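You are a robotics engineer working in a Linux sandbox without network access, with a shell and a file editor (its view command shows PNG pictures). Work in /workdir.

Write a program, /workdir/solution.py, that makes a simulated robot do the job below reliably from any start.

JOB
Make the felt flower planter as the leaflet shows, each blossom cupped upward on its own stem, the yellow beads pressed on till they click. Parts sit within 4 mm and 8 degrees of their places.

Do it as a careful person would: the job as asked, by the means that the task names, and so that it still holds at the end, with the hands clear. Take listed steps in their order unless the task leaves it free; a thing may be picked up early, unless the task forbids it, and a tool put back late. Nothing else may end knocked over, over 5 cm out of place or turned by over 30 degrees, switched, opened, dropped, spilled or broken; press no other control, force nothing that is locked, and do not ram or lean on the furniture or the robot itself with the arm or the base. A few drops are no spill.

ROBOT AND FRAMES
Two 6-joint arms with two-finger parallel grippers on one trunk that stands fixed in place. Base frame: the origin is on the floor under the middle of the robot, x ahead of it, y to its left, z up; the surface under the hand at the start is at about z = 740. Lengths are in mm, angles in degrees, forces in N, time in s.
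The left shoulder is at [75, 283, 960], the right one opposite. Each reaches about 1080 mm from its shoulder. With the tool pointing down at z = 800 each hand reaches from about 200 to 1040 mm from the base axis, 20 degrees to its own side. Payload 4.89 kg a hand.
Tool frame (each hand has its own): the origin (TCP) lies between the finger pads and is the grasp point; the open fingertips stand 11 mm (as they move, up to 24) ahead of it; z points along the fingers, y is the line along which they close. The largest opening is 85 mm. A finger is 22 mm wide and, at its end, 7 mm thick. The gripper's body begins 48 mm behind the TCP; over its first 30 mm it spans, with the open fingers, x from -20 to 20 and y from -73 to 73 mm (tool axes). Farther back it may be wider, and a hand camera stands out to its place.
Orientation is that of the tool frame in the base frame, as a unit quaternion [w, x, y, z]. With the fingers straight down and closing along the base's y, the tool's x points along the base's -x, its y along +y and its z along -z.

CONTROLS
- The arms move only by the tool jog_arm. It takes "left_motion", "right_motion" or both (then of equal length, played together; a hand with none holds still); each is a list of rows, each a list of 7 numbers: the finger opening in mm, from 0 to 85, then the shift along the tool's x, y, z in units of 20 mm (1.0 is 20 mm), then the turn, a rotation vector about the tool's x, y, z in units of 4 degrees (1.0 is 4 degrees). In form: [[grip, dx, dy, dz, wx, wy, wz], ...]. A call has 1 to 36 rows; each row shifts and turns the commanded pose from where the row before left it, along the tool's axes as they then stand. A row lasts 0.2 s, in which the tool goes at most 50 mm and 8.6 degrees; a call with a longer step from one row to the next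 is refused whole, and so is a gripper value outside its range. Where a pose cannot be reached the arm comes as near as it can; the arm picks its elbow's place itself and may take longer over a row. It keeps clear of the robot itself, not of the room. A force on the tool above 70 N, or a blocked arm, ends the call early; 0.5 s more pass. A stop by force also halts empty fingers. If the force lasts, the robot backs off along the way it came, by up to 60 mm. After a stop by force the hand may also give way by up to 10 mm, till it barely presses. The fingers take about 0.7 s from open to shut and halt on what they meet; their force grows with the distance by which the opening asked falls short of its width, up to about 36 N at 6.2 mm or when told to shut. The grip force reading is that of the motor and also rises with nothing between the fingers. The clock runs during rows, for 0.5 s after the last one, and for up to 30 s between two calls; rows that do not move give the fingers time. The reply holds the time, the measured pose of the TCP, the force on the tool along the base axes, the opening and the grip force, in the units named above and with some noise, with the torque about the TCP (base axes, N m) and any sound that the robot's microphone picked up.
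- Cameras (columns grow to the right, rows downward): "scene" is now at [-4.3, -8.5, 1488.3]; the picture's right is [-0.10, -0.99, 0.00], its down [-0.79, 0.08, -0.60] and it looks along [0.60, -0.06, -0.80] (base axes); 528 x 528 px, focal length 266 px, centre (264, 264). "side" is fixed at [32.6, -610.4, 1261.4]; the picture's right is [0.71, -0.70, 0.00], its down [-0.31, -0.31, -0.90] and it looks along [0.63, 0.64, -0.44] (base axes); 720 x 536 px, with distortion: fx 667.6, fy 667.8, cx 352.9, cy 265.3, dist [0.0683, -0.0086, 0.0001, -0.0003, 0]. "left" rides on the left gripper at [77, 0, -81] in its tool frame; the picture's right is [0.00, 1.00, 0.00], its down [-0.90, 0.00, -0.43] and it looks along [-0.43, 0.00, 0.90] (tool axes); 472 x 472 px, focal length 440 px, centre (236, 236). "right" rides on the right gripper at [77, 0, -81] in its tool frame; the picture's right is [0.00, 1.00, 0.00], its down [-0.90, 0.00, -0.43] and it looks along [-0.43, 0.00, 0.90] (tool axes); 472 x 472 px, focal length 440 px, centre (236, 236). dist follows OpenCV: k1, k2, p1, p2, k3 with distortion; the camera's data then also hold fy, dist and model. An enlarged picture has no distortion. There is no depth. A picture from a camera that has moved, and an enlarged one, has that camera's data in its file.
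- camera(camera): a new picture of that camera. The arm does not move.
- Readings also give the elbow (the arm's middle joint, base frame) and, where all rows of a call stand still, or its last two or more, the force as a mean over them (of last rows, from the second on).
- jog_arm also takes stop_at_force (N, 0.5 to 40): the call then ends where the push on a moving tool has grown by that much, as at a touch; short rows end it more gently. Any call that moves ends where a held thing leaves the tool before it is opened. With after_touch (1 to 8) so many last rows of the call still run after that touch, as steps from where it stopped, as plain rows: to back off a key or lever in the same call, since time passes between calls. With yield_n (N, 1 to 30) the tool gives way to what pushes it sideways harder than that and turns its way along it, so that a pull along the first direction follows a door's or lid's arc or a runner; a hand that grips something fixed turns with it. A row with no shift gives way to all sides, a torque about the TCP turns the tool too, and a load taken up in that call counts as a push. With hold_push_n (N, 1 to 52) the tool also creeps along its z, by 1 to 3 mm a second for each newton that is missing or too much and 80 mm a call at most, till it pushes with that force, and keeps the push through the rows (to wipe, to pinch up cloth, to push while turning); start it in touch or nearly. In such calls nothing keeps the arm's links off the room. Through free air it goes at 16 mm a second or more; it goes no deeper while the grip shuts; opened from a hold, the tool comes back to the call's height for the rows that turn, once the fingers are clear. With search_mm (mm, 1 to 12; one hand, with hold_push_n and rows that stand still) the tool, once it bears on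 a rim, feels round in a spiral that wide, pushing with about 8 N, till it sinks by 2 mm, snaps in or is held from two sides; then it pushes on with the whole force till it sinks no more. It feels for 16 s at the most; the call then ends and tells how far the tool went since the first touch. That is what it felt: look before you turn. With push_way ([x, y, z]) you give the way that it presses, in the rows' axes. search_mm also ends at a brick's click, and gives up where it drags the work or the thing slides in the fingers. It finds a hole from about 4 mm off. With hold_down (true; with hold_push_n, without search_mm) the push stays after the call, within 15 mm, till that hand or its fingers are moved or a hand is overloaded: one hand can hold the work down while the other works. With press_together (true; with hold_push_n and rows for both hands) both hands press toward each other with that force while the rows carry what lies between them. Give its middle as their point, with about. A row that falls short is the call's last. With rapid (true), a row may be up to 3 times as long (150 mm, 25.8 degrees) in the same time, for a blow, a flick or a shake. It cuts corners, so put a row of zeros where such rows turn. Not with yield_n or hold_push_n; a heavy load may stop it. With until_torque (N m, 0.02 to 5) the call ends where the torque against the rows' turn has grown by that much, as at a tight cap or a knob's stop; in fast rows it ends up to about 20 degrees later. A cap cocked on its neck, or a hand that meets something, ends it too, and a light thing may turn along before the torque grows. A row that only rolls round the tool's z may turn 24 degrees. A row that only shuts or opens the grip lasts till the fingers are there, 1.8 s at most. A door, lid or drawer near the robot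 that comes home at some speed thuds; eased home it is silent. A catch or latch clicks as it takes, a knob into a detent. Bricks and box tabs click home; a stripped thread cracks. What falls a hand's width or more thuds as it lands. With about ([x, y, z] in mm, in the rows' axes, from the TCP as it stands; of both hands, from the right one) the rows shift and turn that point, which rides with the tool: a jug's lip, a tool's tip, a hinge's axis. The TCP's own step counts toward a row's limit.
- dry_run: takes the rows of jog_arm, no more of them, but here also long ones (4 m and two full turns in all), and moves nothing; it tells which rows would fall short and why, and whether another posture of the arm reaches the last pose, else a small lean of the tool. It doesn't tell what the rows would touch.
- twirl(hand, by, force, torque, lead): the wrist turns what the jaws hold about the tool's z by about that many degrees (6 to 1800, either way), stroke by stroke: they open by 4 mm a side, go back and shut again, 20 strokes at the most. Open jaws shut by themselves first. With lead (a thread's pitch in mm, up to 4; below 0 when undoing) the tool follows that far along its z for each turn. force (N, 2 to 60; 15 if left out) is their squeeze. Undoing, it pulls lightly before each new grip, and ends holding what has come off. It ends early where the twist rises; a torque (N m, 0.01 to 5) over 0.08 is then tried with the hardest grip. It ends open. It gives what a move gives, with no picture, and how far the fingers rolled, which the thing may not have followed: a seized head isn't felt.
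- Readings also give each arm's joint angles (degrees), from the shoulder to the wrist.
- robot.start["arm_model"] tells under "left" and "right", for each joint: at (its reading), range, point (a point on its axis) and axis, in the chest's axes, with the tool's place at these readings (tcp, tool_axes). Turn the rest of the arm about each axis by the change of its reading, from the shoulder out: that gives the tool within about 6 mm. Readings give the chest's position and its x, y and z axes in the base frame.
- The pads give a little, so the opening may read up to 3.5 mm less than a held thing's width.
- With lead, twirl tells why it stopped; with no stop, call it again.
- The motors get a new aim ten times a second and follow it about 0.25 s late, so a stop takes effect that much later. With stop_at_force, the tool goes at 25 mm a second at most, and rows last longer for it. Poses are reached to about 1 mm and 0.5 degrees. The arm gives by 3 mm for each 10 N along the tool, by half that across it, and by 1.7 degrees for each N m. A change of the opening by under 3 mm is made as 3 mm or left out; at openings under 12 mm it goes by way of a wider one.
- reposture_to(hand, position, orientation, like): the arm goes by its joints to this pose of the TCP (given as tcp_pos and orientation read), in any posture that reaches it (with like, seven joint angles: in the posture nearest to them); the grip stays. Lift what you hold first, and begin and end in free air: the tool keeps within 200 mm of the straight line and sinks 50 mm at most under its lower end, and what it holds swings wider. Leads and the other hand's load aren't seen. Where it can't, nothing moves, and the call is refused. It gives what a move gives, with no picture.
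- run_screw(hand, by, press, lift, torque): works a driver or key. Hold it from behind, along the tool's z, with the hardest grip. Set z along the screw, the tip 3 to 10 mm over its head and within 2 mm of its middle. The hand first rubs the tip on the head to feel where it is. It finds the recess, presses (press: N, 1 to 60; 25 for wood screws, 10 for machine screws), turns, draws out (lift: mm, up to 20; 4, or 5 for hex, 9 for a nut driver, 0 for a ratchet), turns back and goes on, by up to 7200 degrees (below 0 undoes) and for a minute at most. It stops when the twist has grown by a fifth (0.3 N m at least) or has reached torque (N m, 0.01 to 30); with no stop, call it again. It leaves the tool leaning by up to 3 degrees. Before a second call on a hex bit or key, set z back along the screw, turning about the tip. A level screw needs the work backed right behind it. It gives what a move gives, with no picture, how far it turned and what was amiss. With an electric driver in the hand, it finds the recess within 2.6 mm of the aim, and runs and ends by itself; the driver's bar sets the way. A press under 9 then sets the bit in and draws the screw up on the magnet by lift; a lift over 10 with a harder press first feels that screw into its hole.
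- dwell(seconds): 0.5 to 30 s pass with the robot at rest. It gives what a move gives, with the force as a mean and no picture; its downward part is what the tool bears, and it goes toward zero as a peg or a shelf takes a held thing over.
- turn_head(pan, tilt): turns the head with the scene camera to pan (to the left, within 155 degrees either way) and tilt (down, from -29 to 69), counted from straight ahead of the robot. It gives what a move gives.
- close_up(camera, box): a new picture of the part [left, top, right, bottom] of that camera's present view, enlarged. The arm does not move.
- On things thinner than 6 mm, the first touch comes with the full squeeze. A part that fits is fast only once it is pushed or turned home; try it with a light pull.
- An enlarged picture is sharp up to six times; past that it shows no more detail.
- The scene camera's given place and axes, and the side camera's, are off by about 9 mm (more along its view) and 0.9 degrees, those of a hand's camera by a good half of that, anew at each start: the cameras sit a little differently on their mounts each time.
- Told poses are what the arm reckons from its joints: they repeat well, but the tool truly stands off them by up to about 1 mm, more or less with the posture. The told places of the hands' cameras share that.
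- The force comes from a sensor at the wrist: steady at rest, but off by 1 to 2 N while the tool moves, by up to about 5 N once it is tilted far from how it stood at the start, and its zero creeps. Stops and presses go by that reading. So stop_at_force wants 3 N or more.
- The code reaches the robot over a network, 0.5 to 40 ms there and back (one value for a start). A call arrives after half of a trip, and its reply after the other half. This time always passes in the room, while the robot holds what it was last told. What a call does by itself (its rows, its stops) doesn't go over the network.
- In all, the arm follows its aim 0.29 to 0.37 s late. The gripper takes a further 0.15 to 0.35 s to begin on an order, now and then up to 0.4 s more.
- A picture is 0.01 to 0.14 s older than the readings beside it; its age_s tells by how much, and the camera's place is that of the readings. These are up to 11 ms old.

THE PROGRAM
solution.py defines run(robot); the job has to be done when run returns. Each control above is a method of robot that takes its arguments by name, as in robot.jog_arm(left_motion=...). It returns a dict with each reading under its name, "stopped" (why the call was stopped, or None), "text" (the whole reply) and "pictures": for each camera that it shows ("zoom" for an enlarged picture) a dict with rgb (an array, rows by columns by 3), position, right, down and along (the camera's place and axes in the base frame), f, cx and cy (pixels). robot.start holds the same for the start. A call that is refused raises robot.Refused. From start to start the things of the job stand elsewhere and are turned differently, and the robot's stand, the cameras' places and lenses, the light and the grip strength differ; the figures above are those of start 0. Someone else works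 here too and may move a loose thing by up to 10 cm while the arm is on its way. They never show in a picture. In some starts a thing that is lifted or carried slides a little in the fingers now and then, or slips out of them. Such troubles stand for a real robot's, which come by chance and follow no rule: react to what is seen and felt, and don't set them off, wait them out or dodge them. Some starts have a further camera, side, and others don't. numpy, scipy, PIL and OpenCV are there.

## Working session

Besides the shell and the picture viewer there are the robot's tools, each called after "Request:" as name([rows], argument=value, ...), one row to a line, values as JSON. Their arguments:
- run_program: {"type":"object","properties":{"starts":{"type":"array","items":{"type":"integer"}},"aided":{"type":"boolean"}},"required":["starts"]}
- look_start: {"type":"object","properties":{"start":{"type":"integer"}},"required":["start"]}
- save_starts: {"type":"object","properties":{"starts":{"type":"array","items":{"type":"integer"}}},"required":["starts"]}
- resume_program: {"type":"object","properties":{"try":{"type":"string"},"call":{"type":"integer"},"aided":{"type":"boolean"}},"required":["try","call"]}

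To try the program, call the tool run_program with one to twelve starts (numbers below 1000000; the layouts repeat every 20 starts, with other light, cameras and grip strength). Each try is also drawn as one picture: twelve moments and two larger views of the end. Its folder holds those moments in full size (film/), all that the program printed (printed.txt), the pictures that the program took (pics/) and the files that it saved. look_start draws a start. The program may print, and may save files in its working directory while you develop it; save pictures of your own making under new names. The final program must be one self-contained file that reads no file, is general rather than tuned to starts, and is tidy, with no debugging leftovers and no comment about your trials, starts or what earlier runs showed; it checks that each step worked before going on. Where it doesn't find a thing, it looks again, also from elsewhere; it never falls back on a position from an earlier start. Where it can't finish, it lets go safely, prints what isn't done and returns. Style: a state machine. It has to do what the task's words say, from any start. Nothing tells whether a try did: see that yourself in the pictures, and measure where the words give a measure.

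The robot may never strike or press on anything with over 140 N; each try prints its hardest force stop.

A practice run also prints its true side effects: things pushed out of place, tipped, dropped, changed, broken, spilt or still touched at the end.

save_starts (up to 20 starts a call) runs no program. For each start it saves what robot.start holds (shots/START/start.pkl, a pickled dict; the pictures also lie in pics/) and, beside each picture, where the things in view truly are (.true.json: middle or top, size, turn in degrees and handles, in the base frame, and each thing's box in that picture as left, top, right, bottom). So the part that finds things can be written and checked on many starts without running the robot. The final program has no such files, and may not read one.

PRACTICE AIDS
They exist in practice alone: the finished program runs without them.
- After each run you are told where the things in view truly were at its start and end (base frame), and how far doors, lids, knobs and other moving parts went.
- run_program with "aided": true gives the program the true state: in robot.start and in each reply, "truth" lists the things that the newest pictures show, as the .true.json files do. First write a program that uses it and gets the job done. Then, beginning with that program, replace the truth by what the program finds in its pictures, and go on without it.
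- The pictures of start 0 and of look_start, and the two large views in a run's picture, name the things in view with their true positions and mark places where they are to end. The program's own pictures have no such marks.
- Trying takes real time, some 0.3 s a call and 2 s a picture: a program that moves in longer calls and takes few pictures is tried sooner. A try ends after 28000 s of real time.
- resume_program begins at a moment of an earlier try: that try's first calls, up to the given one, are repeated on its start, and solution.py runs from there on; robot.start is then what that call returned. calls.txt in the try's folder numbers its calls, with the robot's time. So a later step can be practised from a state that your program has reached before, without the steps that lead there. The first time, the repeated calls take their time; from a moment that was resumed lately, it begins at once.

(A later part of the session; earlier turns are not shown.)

```bash
cd /workdir; ls; ls src dev runs | head -150; wc -l src/*
```

```text
__pycache__
dev
pics
runs
shots
solution.py
src
start0
dev:
a.png
b.png
base.py
beadgap.py
build.sh
cal0.py
cal1.py
dbg.py
drops.py
kin.py
lib0.py
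lib1.py
m.png
m1.png
m13.png
m2.png
mc.py
mc2.py
mont.py
o1.txt
o2.txt
off.py
ratio.py
s10.py
s11.py
s2.py
s20.py
s21.py
s22.py
s3.py
s30.py
s31.py
s32.py
s33.py
s34.py
s35.py
s36.py
s37.py
s4.py
s5.py
s6.py
s7.py
s8.py
s9.py
scenes.png
shapes0.py
shapes1.py
show.sh
solution_run012.py
stemcases.json
sub.py
t0.py
t1.py
t2.py
t3.py
t4.py
t5.py
t6.py
t7.py
undefined.py

runs:
003_start0
004_start1
004_start10
004_start11
004_start12
004_start2
004_start3
004_start4
004_start5
004_start6
004_start7
004_start8
004_start9
005_start0
006_start0
007_start0
008_start0
009_start0
010_start0
011_start1
011_start11
011_start5
011_start9
012_start1
012_start11
012_start5
012_start9
013_start13
013_start15
013_start2
013_start7
014_start11
015_start0
015_start4
016_start22
016_start23
016_start26
016_start27
016_start28
016_start30
017_start0
017_start3
017_start5
018_start3
018_start5
018_start8
019_start21
019_start24
019_start25
019_start29
019_start31
019_start32
019_start33
019_start34
019_start35
019_start36
019_start37
019_start38
020_start0
021_start14
021_start16
021_start17
021_start21
021_start24
021_start36
021_start37
021_start38

src:
a_geometry.py
b_kit.py
c_vision.py
d_finding.py
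e_arm.py
f_planning.py
g_job.py
  110 src/a_geometry.py
  195 src/b_kit.py
  275 src/c_vision.py
  261 src/d_finding.py
  229 src/e_arm.py
  333 src/f_planning.py
  622 src/g_job.py
 2025 total
```

```bash
cd /workdir; cat src/g_job.py
```

```text
# ---------------------------------------------------------------------------------------------
# The job, as a state machine
# ---------------------------------------------------------------------------------------------

TRIES = 14
TOUCH = 4.0
LOOK_HEIGHT = 55.0
# By how much the opening asked falls short of a part's width; a leaf gives most.
SQUEEZE = {'leaf': 8.5, 'stem': 5.5, 'large': 5.5, 'small': 5.5, 'bead': 5.5}
PRESS_FORCES = (16, 24, 32, 42, 52)
# Fingers that hold a small blossom or a bead would bear on the cup below before the part is home.
LEFT_SHORT = {'small': 2.5, 'bead': 6.0}
# How far back from its hole or pin, and how far above it, a part is held for aiming.
HOVER = {'leaf': (12, 31), 'stem': (12, 25), 'large': (28, 30), 'small': (22, 26), 'bead': (12, 18)}
# Where to try next, along the tool's x and y, after a part has missed its hole or pin.
NUDGES = ((0, 0), (0, 0), (-1.5, 0), (1.5, 0), (0, 1.5), (0, -1.5))

# A stance is the tool's (yaw, tilt). Of a group of them, the first that is clear and within reach is taken.
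# Calibration: where along the planter the camera is aimed, from how far, and in which stances.
CALIBRATION_VIEWS = ((0, 300, ((0, 0), (0, -12), (0, 12))),
                     (-50, 190, ((85, 0), (85, -12), (85, 12), (85, 24))),
                     (-70, 190, ((0, 25), (40, 25), (-40, 25), (0, 12), (0, 0))),
                     (70, 190, ((0, -22), (-40, -22), (40, -22), (0, -12))),
                     (50, 190, ((-85, 0), (-85, -12), (-85, 12), (-85, 24))))
SURVEY_STANCES = (((0, 10), (0, 0), (0, -12), (0, 20)), ((90, 15), (-90, 15), (60, 0), (-60, 0)))
SIDE_STANCES = (((75, 0), (55, 0), (100, 10)), ((-75, 0), (-55, 0), (-100, 10)),
                ((0, -5), (0, 8), (0, -15)), ((0, 45), (0, 32), (150, 5), (-150, 5)))
# Middles of the survey pictures and spots for setting things down, in the kit's frame.
SURVEY = ((60, -220), (60, 30), (40, -450), (-140, -220), (40, 260), (-140, 30), (-140, -450), (-140, 260), (40, 480))
SPARE_SPOTS = [(x, y) for x in (-135, -180) for y in range(-280, 281, 40)]


class State(Enum):
    FIND_KIT = auto()
    CALIBRATE = auto()
    CHOOSE = auto()
    SEARCH = auto()
    LOCATE = auto()
    DRAG = auto()
    PICK = auto()
    SET_DOWN = auto()
    LOWER = auto()
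    AIM = auto()
    INSERT = auto()
    PRESS = auto()
    VERIFY = auto()
    RECOVER = auto()
    FINISH = auto()
    END = auto()


class Job:
    """Each state is the method of its name, which returns the next state."""

    def __init__(self, robot):
        self.robot = robot
        self.arms = [Arm(robot, 'right'), Arm(robot, 'left')]
        self.parts = parts_in_order()
        self.kit = self.part = self.plan = self.entry = None
        self.leaflet_foot = LEAFLET_FEET[0]
        self.tries = Counter()      # for each part, how often it had to be tried afresh or set aside
        self.misses = 0             # how often aiming or fitting has failed in the present grip

    def run(self):
        state = State.FIND_KIT
        while state is not State.END:
            try:
                state = getattr(self, state.name.lower())()
            except (Trouble, self.robot.Refused) as trouble:
                print(f'{self.part or "kit"}: {trouble}')
                self.tries[self.part] += 1
                state = State.RECOVER if self.tries[self.part] < 2 * TRIES else State.END
        missing = [str(part) for part in self.parts if not part.done]
        print('Not done: ' + ', '.join(missing) if missing else 'The planter is finished.')

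    # Moving and measuring ---------------------------------------------------------------------

    @property
    def arm(self):
        """The arm at work; the other one is parked."""
        return self.arms[0]

    def placed(self, *but):
        """The parts whose places are known and that aren't in the hand."""
        return [part for part in self.parts if part.frame is not None and part.rests != 'hand' and part not in but]

    def room(self, *without):
        return Room(self.kit, [part.points() for part in self.placed(*without)], self.leaflet_foot)

    def go(self, arm, target):
        if arm is not self.arm:
            self.arm.follow(self.room().route(self.arm, self.arm.parking))
            self.arms.reverse()
        arm.follow(self.room().route(arm, target))

    def face(self, point, distance, stances, arms=None):
        """Points a hand's camera at the point, from farther off if need be. Tells whether that could be done."""
        room = self.room()
        arms = arms or sorted(self.arms, key=lambda arm: length(point - place(arm.parking)) - 250 * (arm is self.arm))
        for farther, arm, (yaw, tilt) in itertools.product((0, 60, 120), arms, stances):
            tool = aimed(arm.mount, point, distance + farther, yaw, tilt)
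            if room.for_arm(arm, tool) > 15 and room.reaches(arm, tool):
                self.go(arm, tool)
                return True
        return False

    def hiders(self, view, part, middle):
        """The hand, its load and what stands between the camera and the part's middle."""
        pieces = [piece for other in self.placed(part) for piece in other.pieces()]
        tops = [carry(self.kit, corners((*low[:2], high[2]), high)) for low, high in FIXTURES[:3]]
        return (self.arm.hiders() + [top for top in tops if top[0, 2] > middle[2]]
                + [piece for piece in pieces if view.depth(piece.mean(0)) < view.depth(middle) - 10])

    def measure(self, part, prior, spread, pivot=None, reach=4.0):
        """Looks at a part that isn't in the hand and fits its pose."""
        shape = part.seen_shape()
        view = self.arm.look(carry(prior, shape.points), margin=reach + 3)
        hiders = self.hiders(view, part, carry(prior, shape.middle))
        return fit_shape([(view, hiders)], shape, prior, spread, pivot, reach=reach)

    def home(self, part, like=None):
        """The part's frame in its place, of its look-alike turns the one nearest to that of like."""
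        home = self.kit @ part.goal
        if like is None:
            return home
        spin = heading(like) - heading(home)
        return home @ turn(Z * (spin - wrap(spin, part.period) if part.period else spin))

    def off_home(self, part):
        """How far the part is from its place: the larger shift of its two ends, and the turn."""
        home, ends = self.home(part, part.frame), np.outer((0, part.shape.top), Z)
        shifts = np.linalg.norm(carry(part.frame, ends) - carry(home, ends), axis=1)
        return shifts.max(), length(rotation_vector(inverse(home) @ part.frame))

    def let_go(self):
        arm = self.arm
        arm.load.frame, arm.load = arm.tool @ arm.hold, None
        arm.set_grip(self.plan.move.release)

    # Getting ready ----------------------------------------------------------------------------

    def find_kit(self):
        for arm in self.arms:
            arm.move(arm.parking)
        for pan, tilt in ((0, 50), (25, 55), (-25, 55), (0, 35)):
            self.robot.turn_head(pan=pan, tilt=tilt)
            picture = self.robot.camera(camera='scene')['pictures']['scene']
            view = View(picture, told_frame(picture), light_cast(picture['rgb']))
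            kit = match_kit(view, np.array([620.0, 0.0, 783.0]), (300, 400), 4)
            if kit is not None:
                box = view.box(carry(kit, corners((-90, -340, BOARD_TOP), (170, 340, 100))), 10)
                picture = self.robot.close_up(camera='scene', box=box)['pictures']['zoom']
                view = View(picture, told_frame(picture), view.cast)
                self.kit = match_kit(view, place(kit), (40, 40), 2)
            if self.kit is not None:
                sort_holders(view, self.kit, self.parts)
                return State.CALIBRATE
        raise Trouble('the head camera does not see it')

    def shoot_holes(self, arm, view, kit):
        """Close pictures of the pairs of holes that the view shows, as (tool pose, view, eyelets) shots."""
        fingers, shots = view.cover(arm.hiders()), []
        for column in range(4):
            rims = {number: carry(kit, ring(8) + HOLES[number]) for number in (column, column + 4)}
            pixels = {number: view.project(rim) for number, rim in rims.items()}
            numbers = [number for number, rim in pixels.items()
                       if view.shows(rim).all() and not view.lookup(fingers, rim).any()]
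            if numbers:
                close = arm.look(np.vstack([rims[number] for number in numbers]))
                shots.append((arm.tool, close, eyelet_pixels(close, kit, numbers)))
        return shots

    def calibrate(self):
        """Finds how a hand's camera sits, and where the planter stands, from several views of the holes."""
        arm = next(arm for arm in self.arms if not arm.calibrated)
        kit, series = self.kit, []
        for y, distance, stances in CALIBRATION_VIEWS:
            if self.face(carry(kit, Y * y), distance, stances, [arm]):
                view = arm.look()
                matched = match_holes(view, kit, 25 if series else 50)
                if matched is not None:
                    kit = kit if series else matched
                    series.append(self.shoot_holes(arm, view, matched))
        if sum(sum(len(eyelets) for _, _, eyelets in shots) > 1 for shots in series) < 4:
            raise Trouble(f'the {arm.name} camera does not see the holes well')
        mount, kit, error = solve_mount(sum(series, []), arm.mount, kit)
        if error > 0.8:
            raise Trouble(f'the views of the {arm.name} camera do not agree')
        arm.mount, arm.calibrated = mount, True
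        if all(each.calibrated for each in self.arms):
            arm.bias = self.kit @ inverse(kit)
            arm.aim = arm.bias @ arm.aim
            return State.CHOOSE
        for part in self.placed():
            part.frame = kit @ inverse(self.kit) @ part.frame
        self.kit = kit
        return State.CALIBRATE

    # Finding a part ---------------------------------------------------------------------------

    def waiting(self):
        """The parts still to be fitted, without those that are given up and those that belong on top of them."""
        left = [part for part in self.parts if not part.done]
        given_up = [part for part in left if self.tries[part] > TRIES]
        return [part for part in left if not any(other is part or other.bears(part) for other in given_up)]

    def choose(self):
        """A part that was lost or has fallen on fitted ones, else the leaflet's next.

        Beads that the flowers would shut in are set aside before the stems go in.
        """
        waiting = self.waiting()
        if not waiting:
            return State.FINISH
        lost = (part for part in waiting if part.frame is None and part.last_seen is not None)
        fallen = (part for part in waiting if part.frame is not None and part.rests == 'loose'
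                  and any(other.rests == 'fitted' and other.gap_to(part) < 8 for other in self.parts))
        awkward = (part for part in waiting if waiting[0].kind != 'leaf' and part.kind == 'bead' and not self.handy(part))
        part = self.part = next(itertools.chain(lost, fallen, awkward, waiting))
        if part.frame is None:
            return State.SEARCH
        if part.rests != 'fitted':
            return State.LOCATE
        self.face(part.middle(), 200, sum(SIDE_STANCES[2::-1], ()))
        return State.PRESS if part.kind == 'bead' and not part.clicked else State.VERIFY

    def handy(self, bead):
        """Whether the bead stands upright where it can be picked once the flowers are up."""
        if bead.frame is None or bead.rests == 'fitted':
            return bead.frame is not None
        flowers = [carry(self.home(part), part.shape.points) for part in self.parts]
        room = Room(self.kit, flowers + [part.points() for part in self.placed(bead)], LEAFLET_FEET[0])
        move = moves_upright(bead, self.home(bead))[0]
        stands = rate_stands(room, move.sources, move.hold, move.open + 4)
        return lean(bead.frame) < 10 and any(room.reaches_down(arm, tool) for _, tool, _ in stands for arm in self.arms)

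    def search(self):
        """Looks where the part was last seen, then over the table, nearest first."""
        part = self.part
        alike = [other for other in self.parts if other.kind == 'bead'] if part.kind == 'bead' else [part]
        lost = [other for other in alike if other.frame is None]
        middles = [carry(self.kit, (x, y, BOARD_TOP)) for x, y in SURVEY]
        if part.last_seen is not None:
            last = np.r_[part.last_seen[:2], middles[0][2]]
            middles = sorted(middles + [last], key=lambda middle: length(middle - last))
        for stances, middle in itertools.product(SURVEY_STANCES, middles):
            for arm in self.arms:
                arm.grip = 85.0
            if self.face(middle, 380, stances):
                sightings = sightings_in(self.arm.look(), self.kit, part, self.placed(), self.arm.hiders())
                for first in sorted(sightings, key=lambda each: length(each.spot - middle))[:len(lost) + 2]:
                    if lost and self.examine(lost[0], first):
                        self.found(lost.pop(0))
            if not lost:
                break
        if part.frame is None:
            raise Trouble('it is nowhere to be seen')
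        return State.CHOOSE

    def found(self, part):
        """Tells from where a part was found whether it is in its place, or in some other hole, after all."""
        shift_off, turn_off = self.off_home(part)
        if shift_off < 7 and turn_off < 12:
            part.rests = 'fitted'
            part.done = part.clicked if part.kind == 'bead' else shift_off < 3.5 and turn_off < 6
        elif part.kind in ('leaf', 'stem') and in_hole(self.kit, part.frame):
            part.rests = 'holder'

    def sight(self, part, points, first):
        """The patch in a picture of the points that shows the same thing as the first sighting, or None."""
        view = self.arm.look(points, margin=0.7 * part.shape.size + 14)

        def mismatch(sighting):
            middle = crossing(first, sighting)
            height = middle[2] - first.spot[2]
            return first.misses(middle) + 0.01 * height if -20 < height < 200 else np.inf

        best = min(sightings_in(view, self.kit, part, self.placed(), self.arm.hiders()), key=mismatch, default=None)
        if best is None or mismatch(best) > 3 + 0.15 * part.shape.size:
            return None
        best.hiders = self.hiders(view, part, crossing(first, best))
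        return best

    def examine(self, part, first):
        """Finds the pose of what a distant sighting shows, from several sides. Tells whether it is the part."""
        points, sightings = first.over_spot((0, 50, 150)), []
        near, far = sorted(SIDE_STANCES[:2], key=lambda stances: abs(stances[0][0] - yaw_of(self.arm.aim)))
        if self.tries[part] % 4 > 1:
< truncated lines 289-340 >
...e and part.kind in ('leaf', 'stem'):
            yield moves_tilted(part, moves, home)
        yield moves_aside(part, moves, self.spare_spots(part))

    def make_plan(self, part):
        """Allows less for the leaflet, and at last lets the fingers brush a cup under the part, till there is a way."""
        def cups_under(frame):
            return [other for other in self.placed(part)
                    if other.blossom and other.rests == 'fitted' and length(other.middle() - place(frame)) < 30]

        brushed = [[]] * len(LEAFLET_FEET) + [cups_under(part.frame)]
        for self.leaflet_foot, cups in zip(LEAFLET_FEET + LEAFLET_FEET[:1], brushed):
            # The cup under a small blossom or a bead in its place is allowed for in LEFT_SHORT.
            put_room = self.room(part, *cups_under(self.home(part)))
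            planner = Planner(self.arms, self.room(part, *cups), put_room, variety=max(self.tries[part] - 2, 0) / 2)
            for moves in self.options(part, planner.pick_room):
                if plan := planner.best(moves):
                    return plan
        return None

    def way_to(self, part):
        """The part and a plan for it, else a neighbour that is in the way and a plan for setting that aside."""
        if plan := self.make_plan(part):
            return part, plan
        neighbours = [other for other in self.placed(part) if other.rests != 'fitted' and other.gap_to(part) < 45]
        if neighbours and holds(part, self.room(part, *neighbours)):
            for neighbour in sorted(neighbours, key=part.gap_to):
                if plan := self.make_plan(neighbour):
                    return neighbour, plan
        return part, None

    def locate(self):
        """Plans the grasp, and measures the part again from just above it."""
        part, plan = self.part, self.plan = self.way_to(self.part)
        if plan is None:
            return State.DRAG
        plan.arm.grip = plan.move.open
        self.go(plan.arm, raised(plan.pick, LOOK_HEIGHT))
        rooted = part.kind in ('leaf', 'stem') and part.rests != 'loose'
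        turnable = bool(part.period) or 10 < lean(part.frame) < 170
        tilt = 0.0 if part.rests == 'loose' and lean(part.frame) < 3 else 1.5
        fit = self.measure(part, plan.source, (2, 2, 0.3, tilt, tilt, 5 * turnable), np.zeros(3) if rooted else None)
        if not fit.good:
            part.lose()
            raise Trouble('it is not where it was')
        gripped = carry(inverse(plan.move.hold), Z * tip_reach(plan.move.width))
        yaw = rotation_vector(fit.frame @ inverse(plan.source))[2] * turnable
        stand = turn(Z * yaw) @ pose(axes=plan.source[:3, :3])
        moved = (carry(fit.frame, gripped) - carry(plan.source, gripped)) * (1, 1, 0)
        part.frame = plan.source = pose(carry(plan.source, gripped) + moved - carry(stand, gripped)) @ stand
        return State.PICK

    def drag(self):
        """Draws a part that no hand can take into the open, under the shut fingertips."""
        part, self.leaflet_foot = self.part, LEAFLET_FEET[1]
        way = plan_drag(self.arms, part, self.room(part)) if part.rests == 'loose' else None
        if way is None:
            raise Trouble('neither hand can get at it')
        arm, tool, stroke = way
        self.tries[part] += 1
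        arm.set_grip(0)
        self.go(arm, raised(tool, 8) @ shift(z=-DRAG_APPROACH))
        if not arm.move(raised(tool, 8), 5, TOUCH) and arm.move(raised(tool, -5), 1.5, TOUCH):
            arm.move(raised(arm.aim, -1.5))
            arm.move(pose(stroke) @ arm.aim, 3, 3 * TOUCH)
            arm.move(raised(arm.aim, 8), 2)
        arm.move(arm.aim @ shift(z=-DRAG_APPROACH), 15)
        part.lose()
        return State.CHOOSE

    def pick(self):
        arm, part, plan = self.arm, self.part, self.plan
        # Where the pads have only a low rim to meet, their tips go right down to the surface.
        down = raised(plan.pick, -0.8 * (part.rests == 'loose' and part.kind != 'bead'))
        over = raised(down, arm.aim[2, 3] - down[2, 3])
        if arm.follow(between(arm.aim, over, 5) + between(over, down, 5), TOUCH) and arm.tool[2, 3] > down[2, 3] + 3:
            raise Trouble('the fingers met something on the way down')
        arm.set_grip(plan.move.width - SQUEEZE[part.kind])
        if not arm.squeezing or arm.opening > plan.move.width + 3:
            raise Trouble(f'the fingers closed to {arm.opening} mm')
        if part.kind == 'bead' and arm.opening < plan.move.width - 1.5:
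            part.frame = raised(part.frame, -2.5)
            raise Trouble('the fingers have only its top')
        arm.load, arm.width, arm.hold = part, plan.move.width, inverse(arm.tool) @ part.frame
        arm.hold[1, 3] = plan.move.hold[1, 3]
        part.rests, self.misses = 'hand', 0
        arm.move(raised(arm.aim, part.travel + 10), 10)
        return State.AIM if plan.move.home else State.SET_DOWN

    def set_down(self):
        """Carries the held part to a spare spot, from where it is taken afresh."""
        arm, part = self.arm, self.part
        self.tries[part] += 1
        if self.misses:
            part.frame = arm.tool @ arm.hold
            held = Move([raised(part.frame, 60)], [], arm.hold, arm.width)
            plan = Planner([arm], self.room(), self.room()).best(moves_aside(part, [held], self.spare_spots(part)))
            if plan is None:
                return State.LOWER
            self.plan = plan
        self.go(arm, raised(self.plan.goal @ inverse(arm.hold), 15))
        return State.LOWER

    def lower(self):
        """Lowers the held part till it rests on something, and lets go."""
        arm, part = self.arm, self.part
        points = np.vstack([carry(arm.hold, part.shape.points), hand_model(round(arm.width))[1]])
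        with suppress(Trouble):
            arm.move(raised(arm.aim, -heights(self.kit, carry(arm.aim, points)).min() - 0.3), 3, TOUCH)
        self.let_go()
        part.lose()
        arm.move(arm.aim @ shift(z=-50), 15)
        return State.CHOOSE

    # Fitting a part ---------------------------------------------------------------------------

    def aim(self):
        """Measures the part in the hand, and its hole or pin, in one picture."""
        arm, part = self.arm, self.part
        entry = pose(carry(self.home(part), Z * part.travel), self.plan.goal[:3, :3])
        hover, room = hovering(entry @ inverse(arm.hold), *HOVER[part.kind]), self.room()
        hovers = [raised(hover, by) for by in range(3 * self.misses, 80, 8)]
        self.go(arm, next((tool for tool in hovers if room.for_arm(arm, tool) > 8), hovers[0]))
        shapes = part.held_shapes(arm.hold[1, :3], arm.opening / arm.width)
        foot = carry(arm.tool @ arm.hold, shapes[0].points[shapes[0].points[:, 2] < 80])
        view = arm.look(np.vstack([foot, carry(entry, lathe((0, 8), (-12, 8)))]), 6 + 14 * min(self.misses, 2))
        if not self.measure_hold(view, shapes):
            arm.hold = self.plan.move.hold
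            beside_hole = raised(arm.aim, entry[2, 3] - 3 - (arm.aim @ arm.hold)[2, 3])
            if part.kind in ('leaf', 'stem') and arm.move(beside_hole, 2, TOUCH):
                self.note_touch(entry)
            raise Trouble('it is not where it was in the fingers')
        self.entry = pose((*self.measure_mouth(view, entry)[:2], entry[2, 3]), entry[:3, :3])
        return State.INSERT

    def measure_hold(self, view, shapes):
        """Fits the part in the fingers, where it may have swung about the pads. Tells whether it is seen."""
        arm, part = self.arm, self.part
        pads = arm.tool @ shift(z=tip_reach(arm.width) - 5)
        spread = 1.5, 0.5, 1.0 if part.blossom else 0.1, 1.0, 3.0, 2.0 * bool(part.period)
        swings = np.arange(-25, 25, 0.2) if part.kind == 'stem' else (0, -5, 5, -10, 10, -16, 16, -24, 24)
        priors = [pads @ turn(Y * by) @ inverse(pads) @ arm.tool @ arm.hold for by in swings]
        if part.kind == 'stem':
            priors = ending_at_foot(view, priors, arm.tool[:3, 1])
        best = Fit(None)
        for prior, shape in itertools.product(priors, shapes):
            fit = fit_shape([(view, arm.finger_fronts())], shape, prior, spread,
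                            carry(inverse(prior), place(pads)), arm.tool[:3, :3], reach=5)
            best = fit if fit.share > best.share + 0.05 else best
            if best.share > 0.62:
                break
        if best.good:
            arm.hold = inverse(arm.tool) @ best.frame
        return best.good

    def note_touch(self, entry):
        """The foot's touch at the entry's height tells how far the part has slid, which one picture can't."""
        hold = self.plan.move.hold
        self.arm.hold = hold @ shift(z=entry[2, 3] - 1 - (self.arm.tool @ hold)[2, 3])

    def measure_mouth(self, view, entry):
        """Where the hole or the pin's top is. Both are known beforehand, so one that is hidden does no harm."""
        part, hiders = self.part, self.arm.hiders()
        if part.kind in ('leaf', 'stem'):
            eyelet = eyelet_shape(part.column + 4 * (part.kind == 'stem'))
            fit = fit_shape([(view, hiders)], eyelet, entry, (1.5, 1.5, 0.1, 0, 0, 0), reach=3)
            return place(fit.frame if fit.good else entry)
        stem = next(stem for stem in self.parts if stem.kind == 'stem' and stem.column == part.column)
        shape = stem_shape(stem.sort, stem.shape.top - (45 if part.kind == 'large' else part.travel))
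        fit = fit_shape([(view, hiders)], shape, self.home(stem), (0.3, 0.3, 0.2, 1.2, 1.2, 0), np.zeros(3), reach=6)
        if not fit.good and not self.misses:
            raise Trouble('its stem is not seen')
        return carry(fit.frame if fit.good else stem.frame, Z * stem.shape.top)

    def insert(self):
        arm, part = self.arm, self.part
        entry = self.entry if part.period else pose(place(self.entry)) @ turn(Z * heading(arm.tool @ arm.hold))
        nudge = carry(turn(Z * yaw_of(arm.tool)), (*NUDGES[self.misses % len(NUDGES)], 0))
        at_mouth = pose(nudge) @ entry @ inverse(arm.hold)
        over, level = raised(at_mouth, 5), raised(at_mouth, arm.aim[2, 3] - at_mouth[2, 3])
        depth, arm.clicked = part.travel - LEFT_SHORT.get(part.kind, -1.0), False
        arm.move(level, 15)
        touched = arm.move(over, 4, TOUCH)
        if not touched:
            arm.settle(over, place(arm.hold))
            touched = arm.move(raised(arm.aim, at_mouth[2, 3] - depth - arm.aim[2, 3]), 2, TOUCH)
        reached = at_mouth[2, 3] - arm.tool[2, 3]
        if touched and reached < min(depth - 1, 4.5):
            if reached < -0.5:
                self.note_touch(entry)
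            raise Trouble(f'it stopped {depth - reached:.0f} mm short')
        # A stem that leans in its hole is drawn upright.
        upright = (place(self.home(part)) - place(entry)) * (1, 1, 0)
        if part.blossom and length(upright) > 1.2:
            arm.move(pose(upright) @ arm.aim, 1)
        self.let_go()
        part.rests, part.clicked = 'fitted', arm.clicked
        arm.move(raised(arm.aim, LOOK_HEIGHT), 20)
        if lean(arm.tool) < 165:
            return State.CHOOSE
        return State.PRESS if part.kind == 'bead' and not part.clicked else State.VERIFY

    def press(self):
        """Pushes a bead home with the shut fingertips, harder and harder till it clicks."""
        arm, part = self.arm, self.part
        seat = carry(self.home(part), Z * 2.5)
        fit = self.measure(part, pose((*place(part.frame)[:2], seat[2])), (2, 2, 0.5, 2, 2, 0))
        if not fit.good:
            part.lose()
            raise Trouble('it has not stayed on its stem')
        part.frame, arm.clicked = fit.frame, False
        arm.set_grip(0)
        on_top = tool_pose(carry(part.frame, Z * BEAD_HEIGHT) + Z * tip_reach(0), yaw_of(arm.aim))
        arm.move(raised(on_top, 6))
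        arm.move(raised(on_top, -8), 2, TOUCH)
        arm.press(PRESS_FORCES, on_top)
        part.clicked, arm.grip = arm.clicked, 30.0
        arm.move(raised(on_top, LOOK_HEIGHT - 10), 10)
        if not part.clicked:
            part.lose()
            raise Trouble('it has not clicked')
        return State.VERIFY

    def verify(self):
        """Checks that the part sits in its place. One that sits badly is taken out and fitted again."""
        part = self.part
        spread = (0.4, 0.4, 2, 2, 2, 6) if part.kind in ('leaf', 'stem') else (2, 2, 1, 3, 3, 6)
        fit = self.measure(part, self.home(part, part.frame), spread, np.zeros(3), reach=5)
        if not fit.good:
            part.lose()
            raise Trouble('it is not seen in its place')
        part.frame = fit.frame
        shift_off, turn_off = self.off_home(part)
        if part.kind != 'bead' and (shift_off > 3.5 or turn_off > 6):
            print(f'{part}: it is {shift_off:.0f} mm and {turn_off:.0f} degrees off')
            self.tries[part] += 1
            return State.LOCATE if self.tries[part] <= TRIES else State.CHOOSE
        part.done = True
        return State.CHOOSE

    # Ending and starting afresh ---------------------------------------------------------------

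    def recover(self):
        arm = self.arm
        giving_up = self.tries[self.part] > TRIES
        if not all(each.calibrated for each in self.arms):
            self.kit = self.kit if any(each.calibrated for each in self.arms) or giving_up else None
            return State.FINISH if giving_up else State.FIND_KIT if self.kit is None else State.CALIBRATE
        if arm.load:
            with suppress(Trouble):
                arm.move(raised(arm.aim, 20), 10)
            if arm.squeezing:
                self.misses += 1
                if self.plan.move.home and self.misses < len(NUDGES) and not giving_up:
                    return State.AIM
                return State.SET_DOWN if self.tries[self.part] < TRIES + 6 else State.LOWER
            self.note_fall()
        elif self.part.rests == 'loose' and self.tries[self.part] % 2 == 0:
            self.part.lose()
        if self.plan and arm.grip < self.plan.move.release:
            arm.set_grip(self.plan.move.release)
        with suppress(Trouble):
            arm.move(raised(arm.aim, 50), 15)
        return State.CHOOSE

    def note_fall(self):
        """The load has left the fingers. It is sought, and the parts that it may have hit are checked again."""
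        arm, part = self.arm, self.part
        part.frame, arm.load = arm.tool @ arm.hold, None
        part.lose()
        uppermost = {(other.column, other.kind == 'leaf'): other for other in self.parts if other.done}
        for other in uppermost.values():
            if other.kind != 'bead' and length((other.middle() - part.last_seen)[:2]) < 90:
                other.done = False

    def finish(self):
        if self.kit is not None:
            self.arm.follow(self.room().route(self.arm, self.arm.parking))
        return State.END


def run(robot):
    Job(robot).run()
```

```bash
cd /workdir; sed -n 283,345p src/g_job.py
```

```text
    def examine(self, part, first):
        """Finds the pose of what a distant sighting shows, from several sides. Tells whether it is the part."""
        points, sightings = first.over_spot((0, 50, 150)), []
        near, far = sorted(SIDE_STANCES[:2], key=lambda stances: abs(stances[0][0] - yaw_of(self.arm.aim)))
        if self.tries[part] % 4 > 1:
            near, far = far, near
        for stances in (near, SIDE_STANCES[2], far, SIDE_STANCES[3]):
            if len(sightings) == (1 if part.kind == 'bead' else 3):
                break
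            if not self.face(np.median(points, axis=0), 240, stances):
                continue
            seen = self.sight(part, points, first)
            if seen and len(points) > 1 and angle_between(seen.ray, first.ray) > 12:
                points = crossing(first, seen)[None]
                seen = self.sight(part, points, first)
            if seen and len(points) == 1:
                sightings.append(seen)
        if part.kind == 'bead' and sightings:
            middle = sightings[0].over_spot([points[0, 2] - sightings[0].spot[2]])[0]
            part.frame = self.bead_pose(part, sightings[0], middle)
        elif len(sightings) > 1:
            fit = fit_loose(sightings, part)
            if fit.share > (0.35 if in_hole(self.kit, fit.frame) else 0.48):
                part.frame = settled(self.kit, part, fit.frame)
        return part.frame is not None

    def bead_pose(self, bead, sighting, middle):
        """Fits the bead and looks at one of its ends to tell which has the hole."""
        fit = fit_bead(sighting, self.kit, bead, middle)
        if not fit.good:
            return None
        frame, along = hole_down(sighting.view, fit.frame), wrap(bearing(fit.frame[:3, 2]), 180)
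        for yaw in (along, np.clip(wrap(along + 180), -150, 150)):
            if frame is None and self.face(middle, 190, ((yaw, -12), (yaw, -4))):
                view = self.arm.look(middle[None], margin=16)
                sights = [(view, self.hiders(view, bead, middle))]
                again = fit_shape(sights, bead.shape, fit.frame, (3, 3, 0.1, 2, 2, 8), reach=6)
                frame = hole_down(view, again.frame) if again.good else None
        return frame

    # Taking a part ----------------------------------------------------------------------------

    def spare_spots(self, part):
        """Free spots before the board; all but a bead go farther from its edge."""
        room = self.room(part)
        spots = [self.kit @ shift(x - 45 * (part.kind != 'bead'), y, TABLE_TOP) for x, y in SPARE_SPOTS]
        spots = [spot for spot in spots if room.tree.query(place(spot))[0] > 50 + part.shape.size / 2]
        return sorted(spots, key=lambda spot: length(place(spot) - part.middle()))[:9:3]

    def options(self, part, room):
        """Lists of moves, the best first: straight to its place if its turn has come, else to a spare spot."""
        due = part is self.waiting()[0]
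        home = raised(self.home(part), LEFT_SHORT.get(part.kind, 0))
        if due and lean(part.frame) < (20 if part.blossom else 10):
            yield moves_upright(part, home)
        moves = holds(part, room)
        if due and part.kind in ('leaf', 'stem'):
            yield moves_tilted(part, moves, home)
        yield moves_aside(part, moves, self.spare_spots(part))

    def make_plan(self, part):
        """Allows less for the leaflet, and at last lets the fingers brush a cup under the part, till there is a way."""
```

```bash
cd /workdir; cat src/e_arm.py; cat dev/build.sh dev/dbg.py dev/t0.py dev/t4.py dev/t5.py
```

```text
# ---------------------------------------------------------------------------------------------
# The arms
# ---------------------------------------------------------------------------------------------

DOWN = turn(Y * 180)
CAMERA_MOUNT = shift(77, 0, -81.7) @ turn(Y * -25.5) @ turn(Z * 90)
PARKING = np.array([420.0, 540.0, 1000.0])
ROW_SHIFT, ROW_TURN, ROWS_A_CALL = 20.0, 4.0, 36


class Trouble(Exception):
    """A step didn't work out and has to be tried afresh."""


def tool_pose(at, yaw=0.0, tilt=0.0):
    """The tool pointing down; tilt turns it about the closing line, raising the camera's side."""
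    return pose(at) @ turn(Z * yaw) @ DOWN @ turn(Y * tilt)


def yaw_of(tool):
    return heading(tool @ DOWN)


def raised(frame, by):
    return shift(z=by) @ frame


def hovering(tool, back, up):
    """The tool raised and drawn back from its camera's side, so that the camera sees where it was."""
    return pose(Z * up - back * unit(tool[:3, 0] * (1, 1, 0))) @ tool


def aimed(mount, point, distance, yaw, tilt):
    """The tool pose that has the point in the middle of the hand camera's picture."""
    tool = tool_pose((0, 0, 0), yaw, tilt)
    return pose(point - carry(tool @ mount, Z * distance)) @ tool


def alike(a, b):
    step = inverse(a) @ b
    return length(place(step)) < 45 and length(rotation_vector(step)) < 10


def between(a, b, step):
    """Tool poses from a (left out) to b. The yaw never passes through a half turn."""
    ends = [np.r_[place(tool), rotation_vector(swing(-Z, tool[:3, 2])), yaw_of(tool)] for tool in (a, b)]
    way = ends[1] - ends[0]
    count = int(np.ceil(max(length(way[:3]) / step, (length(way[3:6]) + abs(way[6])) / 8.0, 1e-6)))
    points = (ends[0] + way * k / count for k in range(1, count + 1))
    return [pose(point[:3]) @ turn(point[3:6]) @ turn(Z * point[6]) @ DOWN for point in points]


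def tip_reach(opening):
    """How far the fingertips stand ahead of the tool's origin; they swing forward as they shut."""
    return float(np.sqrt(57.5 ** 2 - (opening / 2 - 5.5) ** 2)) - 33.4


def finger_boxes(opening):
    """The pads, the fingers' backs and the knuckles, as boxes in the tool's frame."""
    inner, tip = opening / 2, tip_reach(opening)
    one = np.array([((-11, inner, tip - 40), (11, inner + 7.5, tip)),
                    ((-11, inner + 7, tip - 40), (11, inner + 15, tip - 5)),
                    ((-15, inner + 2, tip - 68), (15, inner + 35, tip - 38))])
    return np.concatenate([one, np.sort(one * (1, -1, 1), axis=1)])


def hand_boxes(opening):
    """The fingers, the gripper's body, its socket, the camera and the wrist."""
    half = min(73.0, opening / 2 + 58)
    return np.concatenate([finger_boxes(opening),
                           [((-20, -half, -90), (20, half, -44)), ((-40, -40, -150), (40, 40, -78)),
                            ((-56, -20, -135), (-30, 20, -80)), ((40, -18, -130), (104, 18, -79)),
                            ((-45, -45, -200), (45, 45, -142))]])


class Linkage:
    """An arm's joints, for telling beforehand which poses it reaches."""

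    MOVING = [0, 1, 3, 4, 5, 6]

    def __init__(self, model, chest):
        self.points = carry(chest, np.array(model['point'])[self.MOVING])
        self.axes = np.array(model['axis'])[self.MOVING] @ chest[:3, :3].T
        self.rest = np.array(model['at'])[self.MOVING]
        self.limits = np.array(model['range'], float)[self.MOVING] + (3, -3)
        # The elbow and the wrist stay short of where the arm is stretched out or would meet itself.
        self.limits[2], self.limits[3, 1], self.limits[4] = (16, 155), 232, (12, 150)
        self.tool = chest @ pose(model['tcp'], np.array(model['tool_axes']).T)

    def forward(self, angles):
        moved, points, axes = np.eye(4), [], []
        for point, axis, angle in zip(self.points, self.axes, angles - self.rest):
            points.append(carry(moved, point))
            axes.append(moved[:3, :3] @ axis)
            link = turn(axis * angle)
            link[:3, 3] = point - link[:3, :3] @ point
            moved = moved @ link
        return moved @ self.tool, np.array(points), np.array(axes)

    def solve(self, tool):
        """The joint angles and the joints' places for a tool pose, or None out of reach."""
        angles = self.rest.copy()
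        angles[5] += self.axes[5, 2] * (yaw_of(tool) - yaw_of(self.tool))
        for _ in range(25):
            now, points, axes = self.forward(angles)
            miss = np.r_[place(tool) - place(now), 300 * np.radians(rotation_vector(tool @ inverse(now)))]
            if length(miss) < 1:
                inside = np.all((angles > self.limits[:, 0]) & (angles < self.limits[:, 1]))
                return (angles, points) if inside else None
            slopes = np.c_[np.cross(axes, place(now) - points), 300 * axes].T
            step = np.degrees(np.linalg.solve(slopes.T @ slopes + 100 * np.eye(6), slopes.T @ miss))
            angles += step / max(1.0, np.abs(step).max() / 25)
        return None


class Arm:
    """One arm with its gripper and camera. Its poses are in the frame that both arms share."""

    def __init__(self, robot, name):
        self.robot, self.name, self.reply = robot, name, robot.start
        chest = pose(self.reply['chest position'], np.array(self.reply['chest axes']).T)
        self.linkage = Linkage(self.reply['arm_model'][name], chest)
        self.parking = tool_pose(PARKING * (1, 1 if name == 'left' else -1, 1))
        self.bias, self.mount, self.calibrated = np.eye(4), CAMERA_MOUNT, False
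        picture = self.reply['pictures'][name]
        self.cast = light_cast(picture['rgb'])
        self.whole = View(picture, np.eye(4), self.cast)
        self.grip = float(np.clip(self.opening, 0, 85))
        self.aim = self.tool
        self.load, self.hold, self.width = None, None, None
        self.clicked = False
        self.unreached = []

    @property
    def tool(self):
        w, x, y, z = self.reply[self.name + '_orientation']
        return self.bias @ pose(self.reply[self.name + '_tcp_pos'], Rotation.from_quat([x, y, z, w]).as_matrix())

    @property
    def opening(self):
        return self.reply[self.name + '_opening']

    @property
    def squeezing(self):
        return self.reply[self.name + '_finger_force'] > 2 and self.opening > 1

    @property
    def gap(self):
        """The room between the pads: the held part's width, else the opening asked."""
        return self.width if self.load else self.grip

    def jog(self, rows, **options):
        self.reply = self.robot.jog_arm(**{self.name + '_motion': [list(map(float, row)) for row in rows]}, **options)
        sounds = self.reply['text'].partition('heard:')[2].partition('\n')[0]
        self.clicked |= 'snap' in sounds or 'click' in sounds
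        return self.reply['stopped']

    def follow(self, poses, touch=None):
        """Goes through the poses, one a row. With touch (N), tells whether a touch ended the move."""
        steps = [inverse(a) @ b for a, b in zip([self.aim] + poses, poses)]
        rows = [(self.grip, *place(step) / ROW_SHIFT, *rotation_vector(step) / ROW_TURN) for step in steps]
        for first in range(0, len(rows), ROWS_A_CALL):
            stopped = self.jog(rows[first:first + ROWS_A_CALL], **({'stop_at_force': touch} if touch else {}))
            if stopped:
                self.aim = self.tool
                if touch and 'as much as was asked' in stopped:
                    return True
                raise Trouble(f'the {self.name} arm was stopped: {stopped}')
        # The arm moves in steps of about a millimetre, so its aim lies within half a step unless it is held back.
        lag = inverse(self.tool) @ poses[-1]
        slack = pose(np.clip(0.7 * place(lag), -0.5, 0.5)) @ turn(np.clip(0.7 * rotation_vector(lag), -0.2, 0.2))
        pressed = length(self.reply[self.name + '_force']) > 9
        self.aim = poses[-1] if pressed else self.tool @ slack
        if length(place(lag)) > 5 + 0.012 * sum(length(place(step)) for step in steps):
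            if not pressed:
                self.unreached.append(poses[-1])
            raise Trouble(f'the {self.name} arm fell short of its aim')
        return False

    def move(self, target, step=40.0, touch=None):
        return self.follow(between(self.aim, target, step), touch)

    def settle(self, target, point=(0, 0, 0)):
        """Corrects the last move till the tool's point stands over where the target puts it."""
        for _ in range(3):
            miss = (carry(target, point) - carry(self.tool, point)) * (1, 1, 0)
            if np.abs(self.tool[:3, :2].T @ miss).max() < 0.6:
                break
            self.aim = self.tool
            self.follow([pose(miss) @ self.tool] * 2)

    def press(self, forces, target):
        """Presses along the tool, keeping over the target, with one force after another till something clicks."""
        still, leaning = (self.grip, 0, 0, 0, 0, 0, 0), np.zeros(3)
        for force in forces:
            if not self.clicked:
                aside = place(inverse(self.tool) @ target) * (1, 1, 0)
                self.jog([(self.grip, *aside / ROW_SHIFT, 0, 0, 0)] + [still] * 4, hold_push_n=force)
                leaning += aside
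        # The arm has given under the force, so its aim lies deeper than it stands.
        self.jog([(self.grip, *(-leaning - Z * 25) / 5 / ROW_SHIFT, 0, 0, 0)] * 5)
        self.aim = self.tool

        self.grip = float(np.clip(opening, 0, 85))
        if self.jog([(self.grip, 0, 0, 0, 0, 0, 0)]):
            self.aim = self.tool

    def look(self, points=None, margin=6.0):
        """A picture from the hand's camera, enlarged round the points if there are any."""
        frame = self.tool @ self.mount
        if points is None:
            return View(self.robot.camera(camera=self.name)['pictures'][self.name], frame, self.cast)
        self.whole.frame = frame
        box = self.whole.box(points, margin)
        return View(self.robot.close_up(camera=self.name, box=box)['pictures']['zoom'], frame, self.cast)

    def hiders(self):
        """What of the hand and its load stands between the camera and the table."""
        fingers = [carry(self.tool, corners(*box)) for box in finger_boxes(self.gap)]
        load = [carry(self.tool @ self.hold, piece) for piece in self.load.shape.pieces] if self.load else []
        return fingers + load

    def finger_fronts(self):
        """The fingers' sides toward the camera, which hide some of a held part."""
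        fronts = [corners((high[0] - 1, *low[1:]), high) for low, high in finger_boxes(self.gap)]
        return [carry(self.tool, front) for front in fronts]


#!/bin/bash
# build.sh [tail.py ...] : joins the sources into solution.py, with optional development tails
cd /workdir; cat src/*.py "$@" > solution.py; python3 -m py_compile solution.py && wc -l solution.py


# ---- development only ----
import os, time as _time, pickle as _pickle
np.set_printoptions(suppress=True, precision=2, linewidth=200)
_log = open('log.txt', 'w')
_J = {}
def L(*a):
    t = _J['t'] if 't' in _J else 0
    print(f'{t:7.1f}', *a, file=_log, flush=True)
_n = [0]
_fit = fit_shape
def fit_shape(sights, shape, prior, spread, pivot=None, axes=None, reach=4.0):
    r = _fit(sights, shape, prior, spread, pivot, axes, reach)
    if _J.get('state') == 'calibrate':
        return r
    if _J.get('state') == 'search' and not _J.get('all'):
        return r
    view, hiders = sights[0]
    _n[0] += 1
    name = f"{_n[0]:03d}_{_J.get('state')}"
    img = np.ascontiguousarray(view.raw[:, :, ::-1]).copy()
    for fr, col in ((prior, (0, 0, 255)), (r.frame, (0, 255, 255))):
        pts, _, _ = outline(view, shape, fr, 5)
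        hid = view.cover(hiders)
        px = view.project(carry(fr, pts))
        for p in px[view.lookup(hid, px) == 0] if len(px) else []:
            img[int(round(p[1])), int(round(p[0]))] = col
            if col[1]: cv2.circle(img, (int(round(p[0])), int(round(p[1]))), 1, col, -1)
    cv2.putText(img, f'{r.share:.2f} {r.count}', (4, 460), 0, 0.6, (255, 255, 0), 2)
    cv2.imwrite(name + '.jpg', img, [1, 85])
    if KEEP or not r.good:
        _pickle.dump(dict(views=[(dict(rgb=cv2.imencode('.png', v.raw)[1], f=v.focal, cx=v.centre[0] + .5, cy=v.centre[1] + .5), v.frame, v.cast, h) for v, h in sights],
                          shape=(shape.pieces, shape.colours, shape.marks), prior=prior, spread=spread, pivot=pivot, axes=axes, reach=reach), open(name + '.pkl', 'wb'))
    A = np.eye(3) if axes is None else axes
    c = shape.middle if pivot is None else pivot
    L('   fit', name, f'share {r.share:.2f} n {r.count}', 'd', A.T @ (carry(r.frame, c) - carry(prior, c)), 'rot', A.T @ rotation_vector(r.frame @ inverse(prior)), 'at', carry(r.frame, shape.middle))
    return r
KEEP = True
_vinit = View.__init__
def _vi(self, picture, frame, cast):
    _vinit(self, picture, frame, cast); self.raw = np.array(picture['rgb'])
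View.__init__ = _vi
_look = Arm.look
def _lk(self, points=None, margin=6.0):
    v = _look(self, points, margin)
    if points is None or _J.get('state') == 'search':
        _n[0] += 1
        name = f"{_n[0]:03d}_{_J.get('state')}_view"
        cv2.imwrite(name + '.png', v.raw[:, :, ::-1])
        _pickle.dump((dict(f=v.focal, cx=v.centre[0] + .5, cy=v.centre[1] + .5), v.frame, v.cast, self.tool, _J['job'].kit), open(name + '.pkl', 'wb'))
    return v
Arm.look = _lk
_jog = Arm.jog
def _jg(self, rows, **o):
    s = _jog(self, rows, **o)
    r = self.reply; _J['t'] = r['time']
    extra = [l for l in r['text'].split('\n') if not l.startswith(('left', 'right', 'chest', 'head', 'time', 'truth')) and l.strip()]
    L(f'      {self.name[0]} {len(rows)} {o or ""}', place(self.tool), f'yaw {yaw_of(self.tool):.1f} tilt {180 - lean(self.tool):.1f} open {self.opening} gf', r[self.name + '_finger_force'], 'F', r[self.name + '_force'], extra or '')
    return s
Arm.jog = _jg
_sm = solve_mount
def solve_mount(shots, mount, kit):
    r = _sm(shots, mount, kit)
    L('   mount', place(inverse(mount) @ r[0]), rotation_vector(inverse(mount) @ r[0]), 'kit', place(r[1]), heading(r[1]), 'rms', r[2], [len(s[2]) for s in shots])
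    return r
def _wrap(name):
    f = getattr(Job, name)
    def g(self):
        _J['state'] = name; _J['job'] = self
        L(name.upper(), self.part or '', f'cpu {_time.process_time():.0f}')
        if name in ('locate', 'search', 'set_down', 'recover'):
            _n[0] += 1
            idx = lambda p: None if p is None else self.parts.index(p)
            _pickle.dump(dict(kit=self.kit, part=idx(self.part), tries={idx(k): v for k, v in self.tries.items()}, foot=self.leaflet_foot,
                              arms=[dict(name=a.name, mount=a.mount, bias=a.bias, grip=a.grip, cast=a.cast, aim=a.aim, hold=a.hold, width=a.width, load=idx(a.load)) for a in self.arms],
                              parts=[(p.frame, p.rests, p.last_seen, p.done, p.clicked) for p in self.parts]), open(f'{_n[0]:03d}_{name}.job', 'wb'))
        if 'STOP' in globals() and STOP(self, name):
            return State.END
        try:
            return f(self)
        except Exception as e:
            L('   !!!', repr(e))
            raise
    setattr(Job, name, g)
for _s in State:
    if _s is not State.END: _wrap(_s.name.lower())
_ex = Job.examine
def _exm(self, part, first):
    L('   examine', part, first.spot, f'area {first.area:.0f}')
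    r = _ex(self, part, first)
    L('   ->', r, *((part.middle(), 'axis', part.frame[:3, 2]) if r else ()))
    return r
Job.examine = _exm
_fl = fit_loose
def fit_loose(sightings, part):
    r = _fl(sightings, part)
    ims = []
    for s in sightings:
        img = np.ascontiguousarray(s.view.raw[:, :, ::-1]).copy()
        for p in s.view.project(carry(r.frame, outline(s.view, part.shape, r.frame, 5)[0])):
            cv2.circle(img, (int(round(p[0])), int(round(p[1]))), 1, (0, 0, 255), -1)
        ims.append(img)
    _n[0] += 1
    cv2.imwrite(f'{_n[0]:03d}_loose.jpg', np.hstack(ims), [1, 85])
    L(f'   loose {_n[0]:03d} share {r.share:.2f} n {r.count}')
    return r
_mp = Job.make_plan
def _mkp(self, part):
    p = _mp(self, part)
    if p is None:
        L('   no plan for', part)
        return p
    put = p.goal @ inverse(p.move.hold)
    L(f'   plan {part}: {p.arm.name} home {p.move.home} width {p.move.width:.1f} cost {p.cost:.1f} pick yaw {yaw_of(p.pick):.0f} tilt {180 - lean(p.pick):.0f} put yaw {yaw_of(put):.0f} tilt {180 - lean(put):.0f} lean {lean(p.source):.0f}->{lean(p.goal):.0f} foot {self.leaflet_foot}')
    return p
Job.make_plan = _mkp
KEEP = False

# lets parts fall on their way, to practise the recovery
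_aim = Job.aim
_dropped = set()
def _aimdrop(self):
    part, arm = self.part, self.arm
    rng = np.random.default_rng([int(abs(self.robot.start['pictures']['scene']['position'][0]) * 100), self.parts.index(part)])
    if part in _dropped or rng.uniform() > DROP.get(part.kind, 0):
        return _aim(self)
    _dropped.add(part)
    entry = pose(carry(self.home(part), Z * part.travel), self.plan.goal[:3, :3])
    way = self.room().route(arm, raised(hovering(entry @ inverse(arm.hold), *HOVER[part.kind]), 10))
    arm.follow(way[:rng.integers(1, len(way) + 1)])
    grip = arm.grip
    L('   DROP', part, place(arm.tool @ arm.hold))
    print('DROP', part)
    arm.set_grip(arm.opening + 9)
    arm.move(raised(arm.aim, 45))
    arm.set_grip(grip)
    raise Trouble('dropped on purpose')
Job.aim = _aimdrop
DROP = dict(leaf=0.4, stem=0.4, large=0.4, small=0.4, bead=0.4)
KEEP = False
TRIES = 8

# grips parts higher than the program believes, as if they had slid down
_pick = Job.pick
_slid = set()
def _pickhigh(self):
    part = self.part
    rng = np.random.default_rng([int(abs(self.robot.start['pictures']['scene']['position'][0]) * 100), self.parts.index(part)])
    if part not in _slid and self.plan.move.home:
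        _slid.add(part)
        by = rng.uniform(0.1, 1) * {'leaf': 24, 'stem': 17, 'large': 3, 'small': 3, 'bead': 3.5}[part.kind]
        L('   SLIDE', part, by)
        print('SLIDE', part, round(by, 1))
        part.frame = self.plan.source = raised(self.plan.source, by)
    return _pick(self)
Job.pick = _pickhigh
KEEP = False
def STOP(job, name): return name == 'choose' and all(p.done for p in job.parts if p.kind in ('leaf', 'stem'))
```

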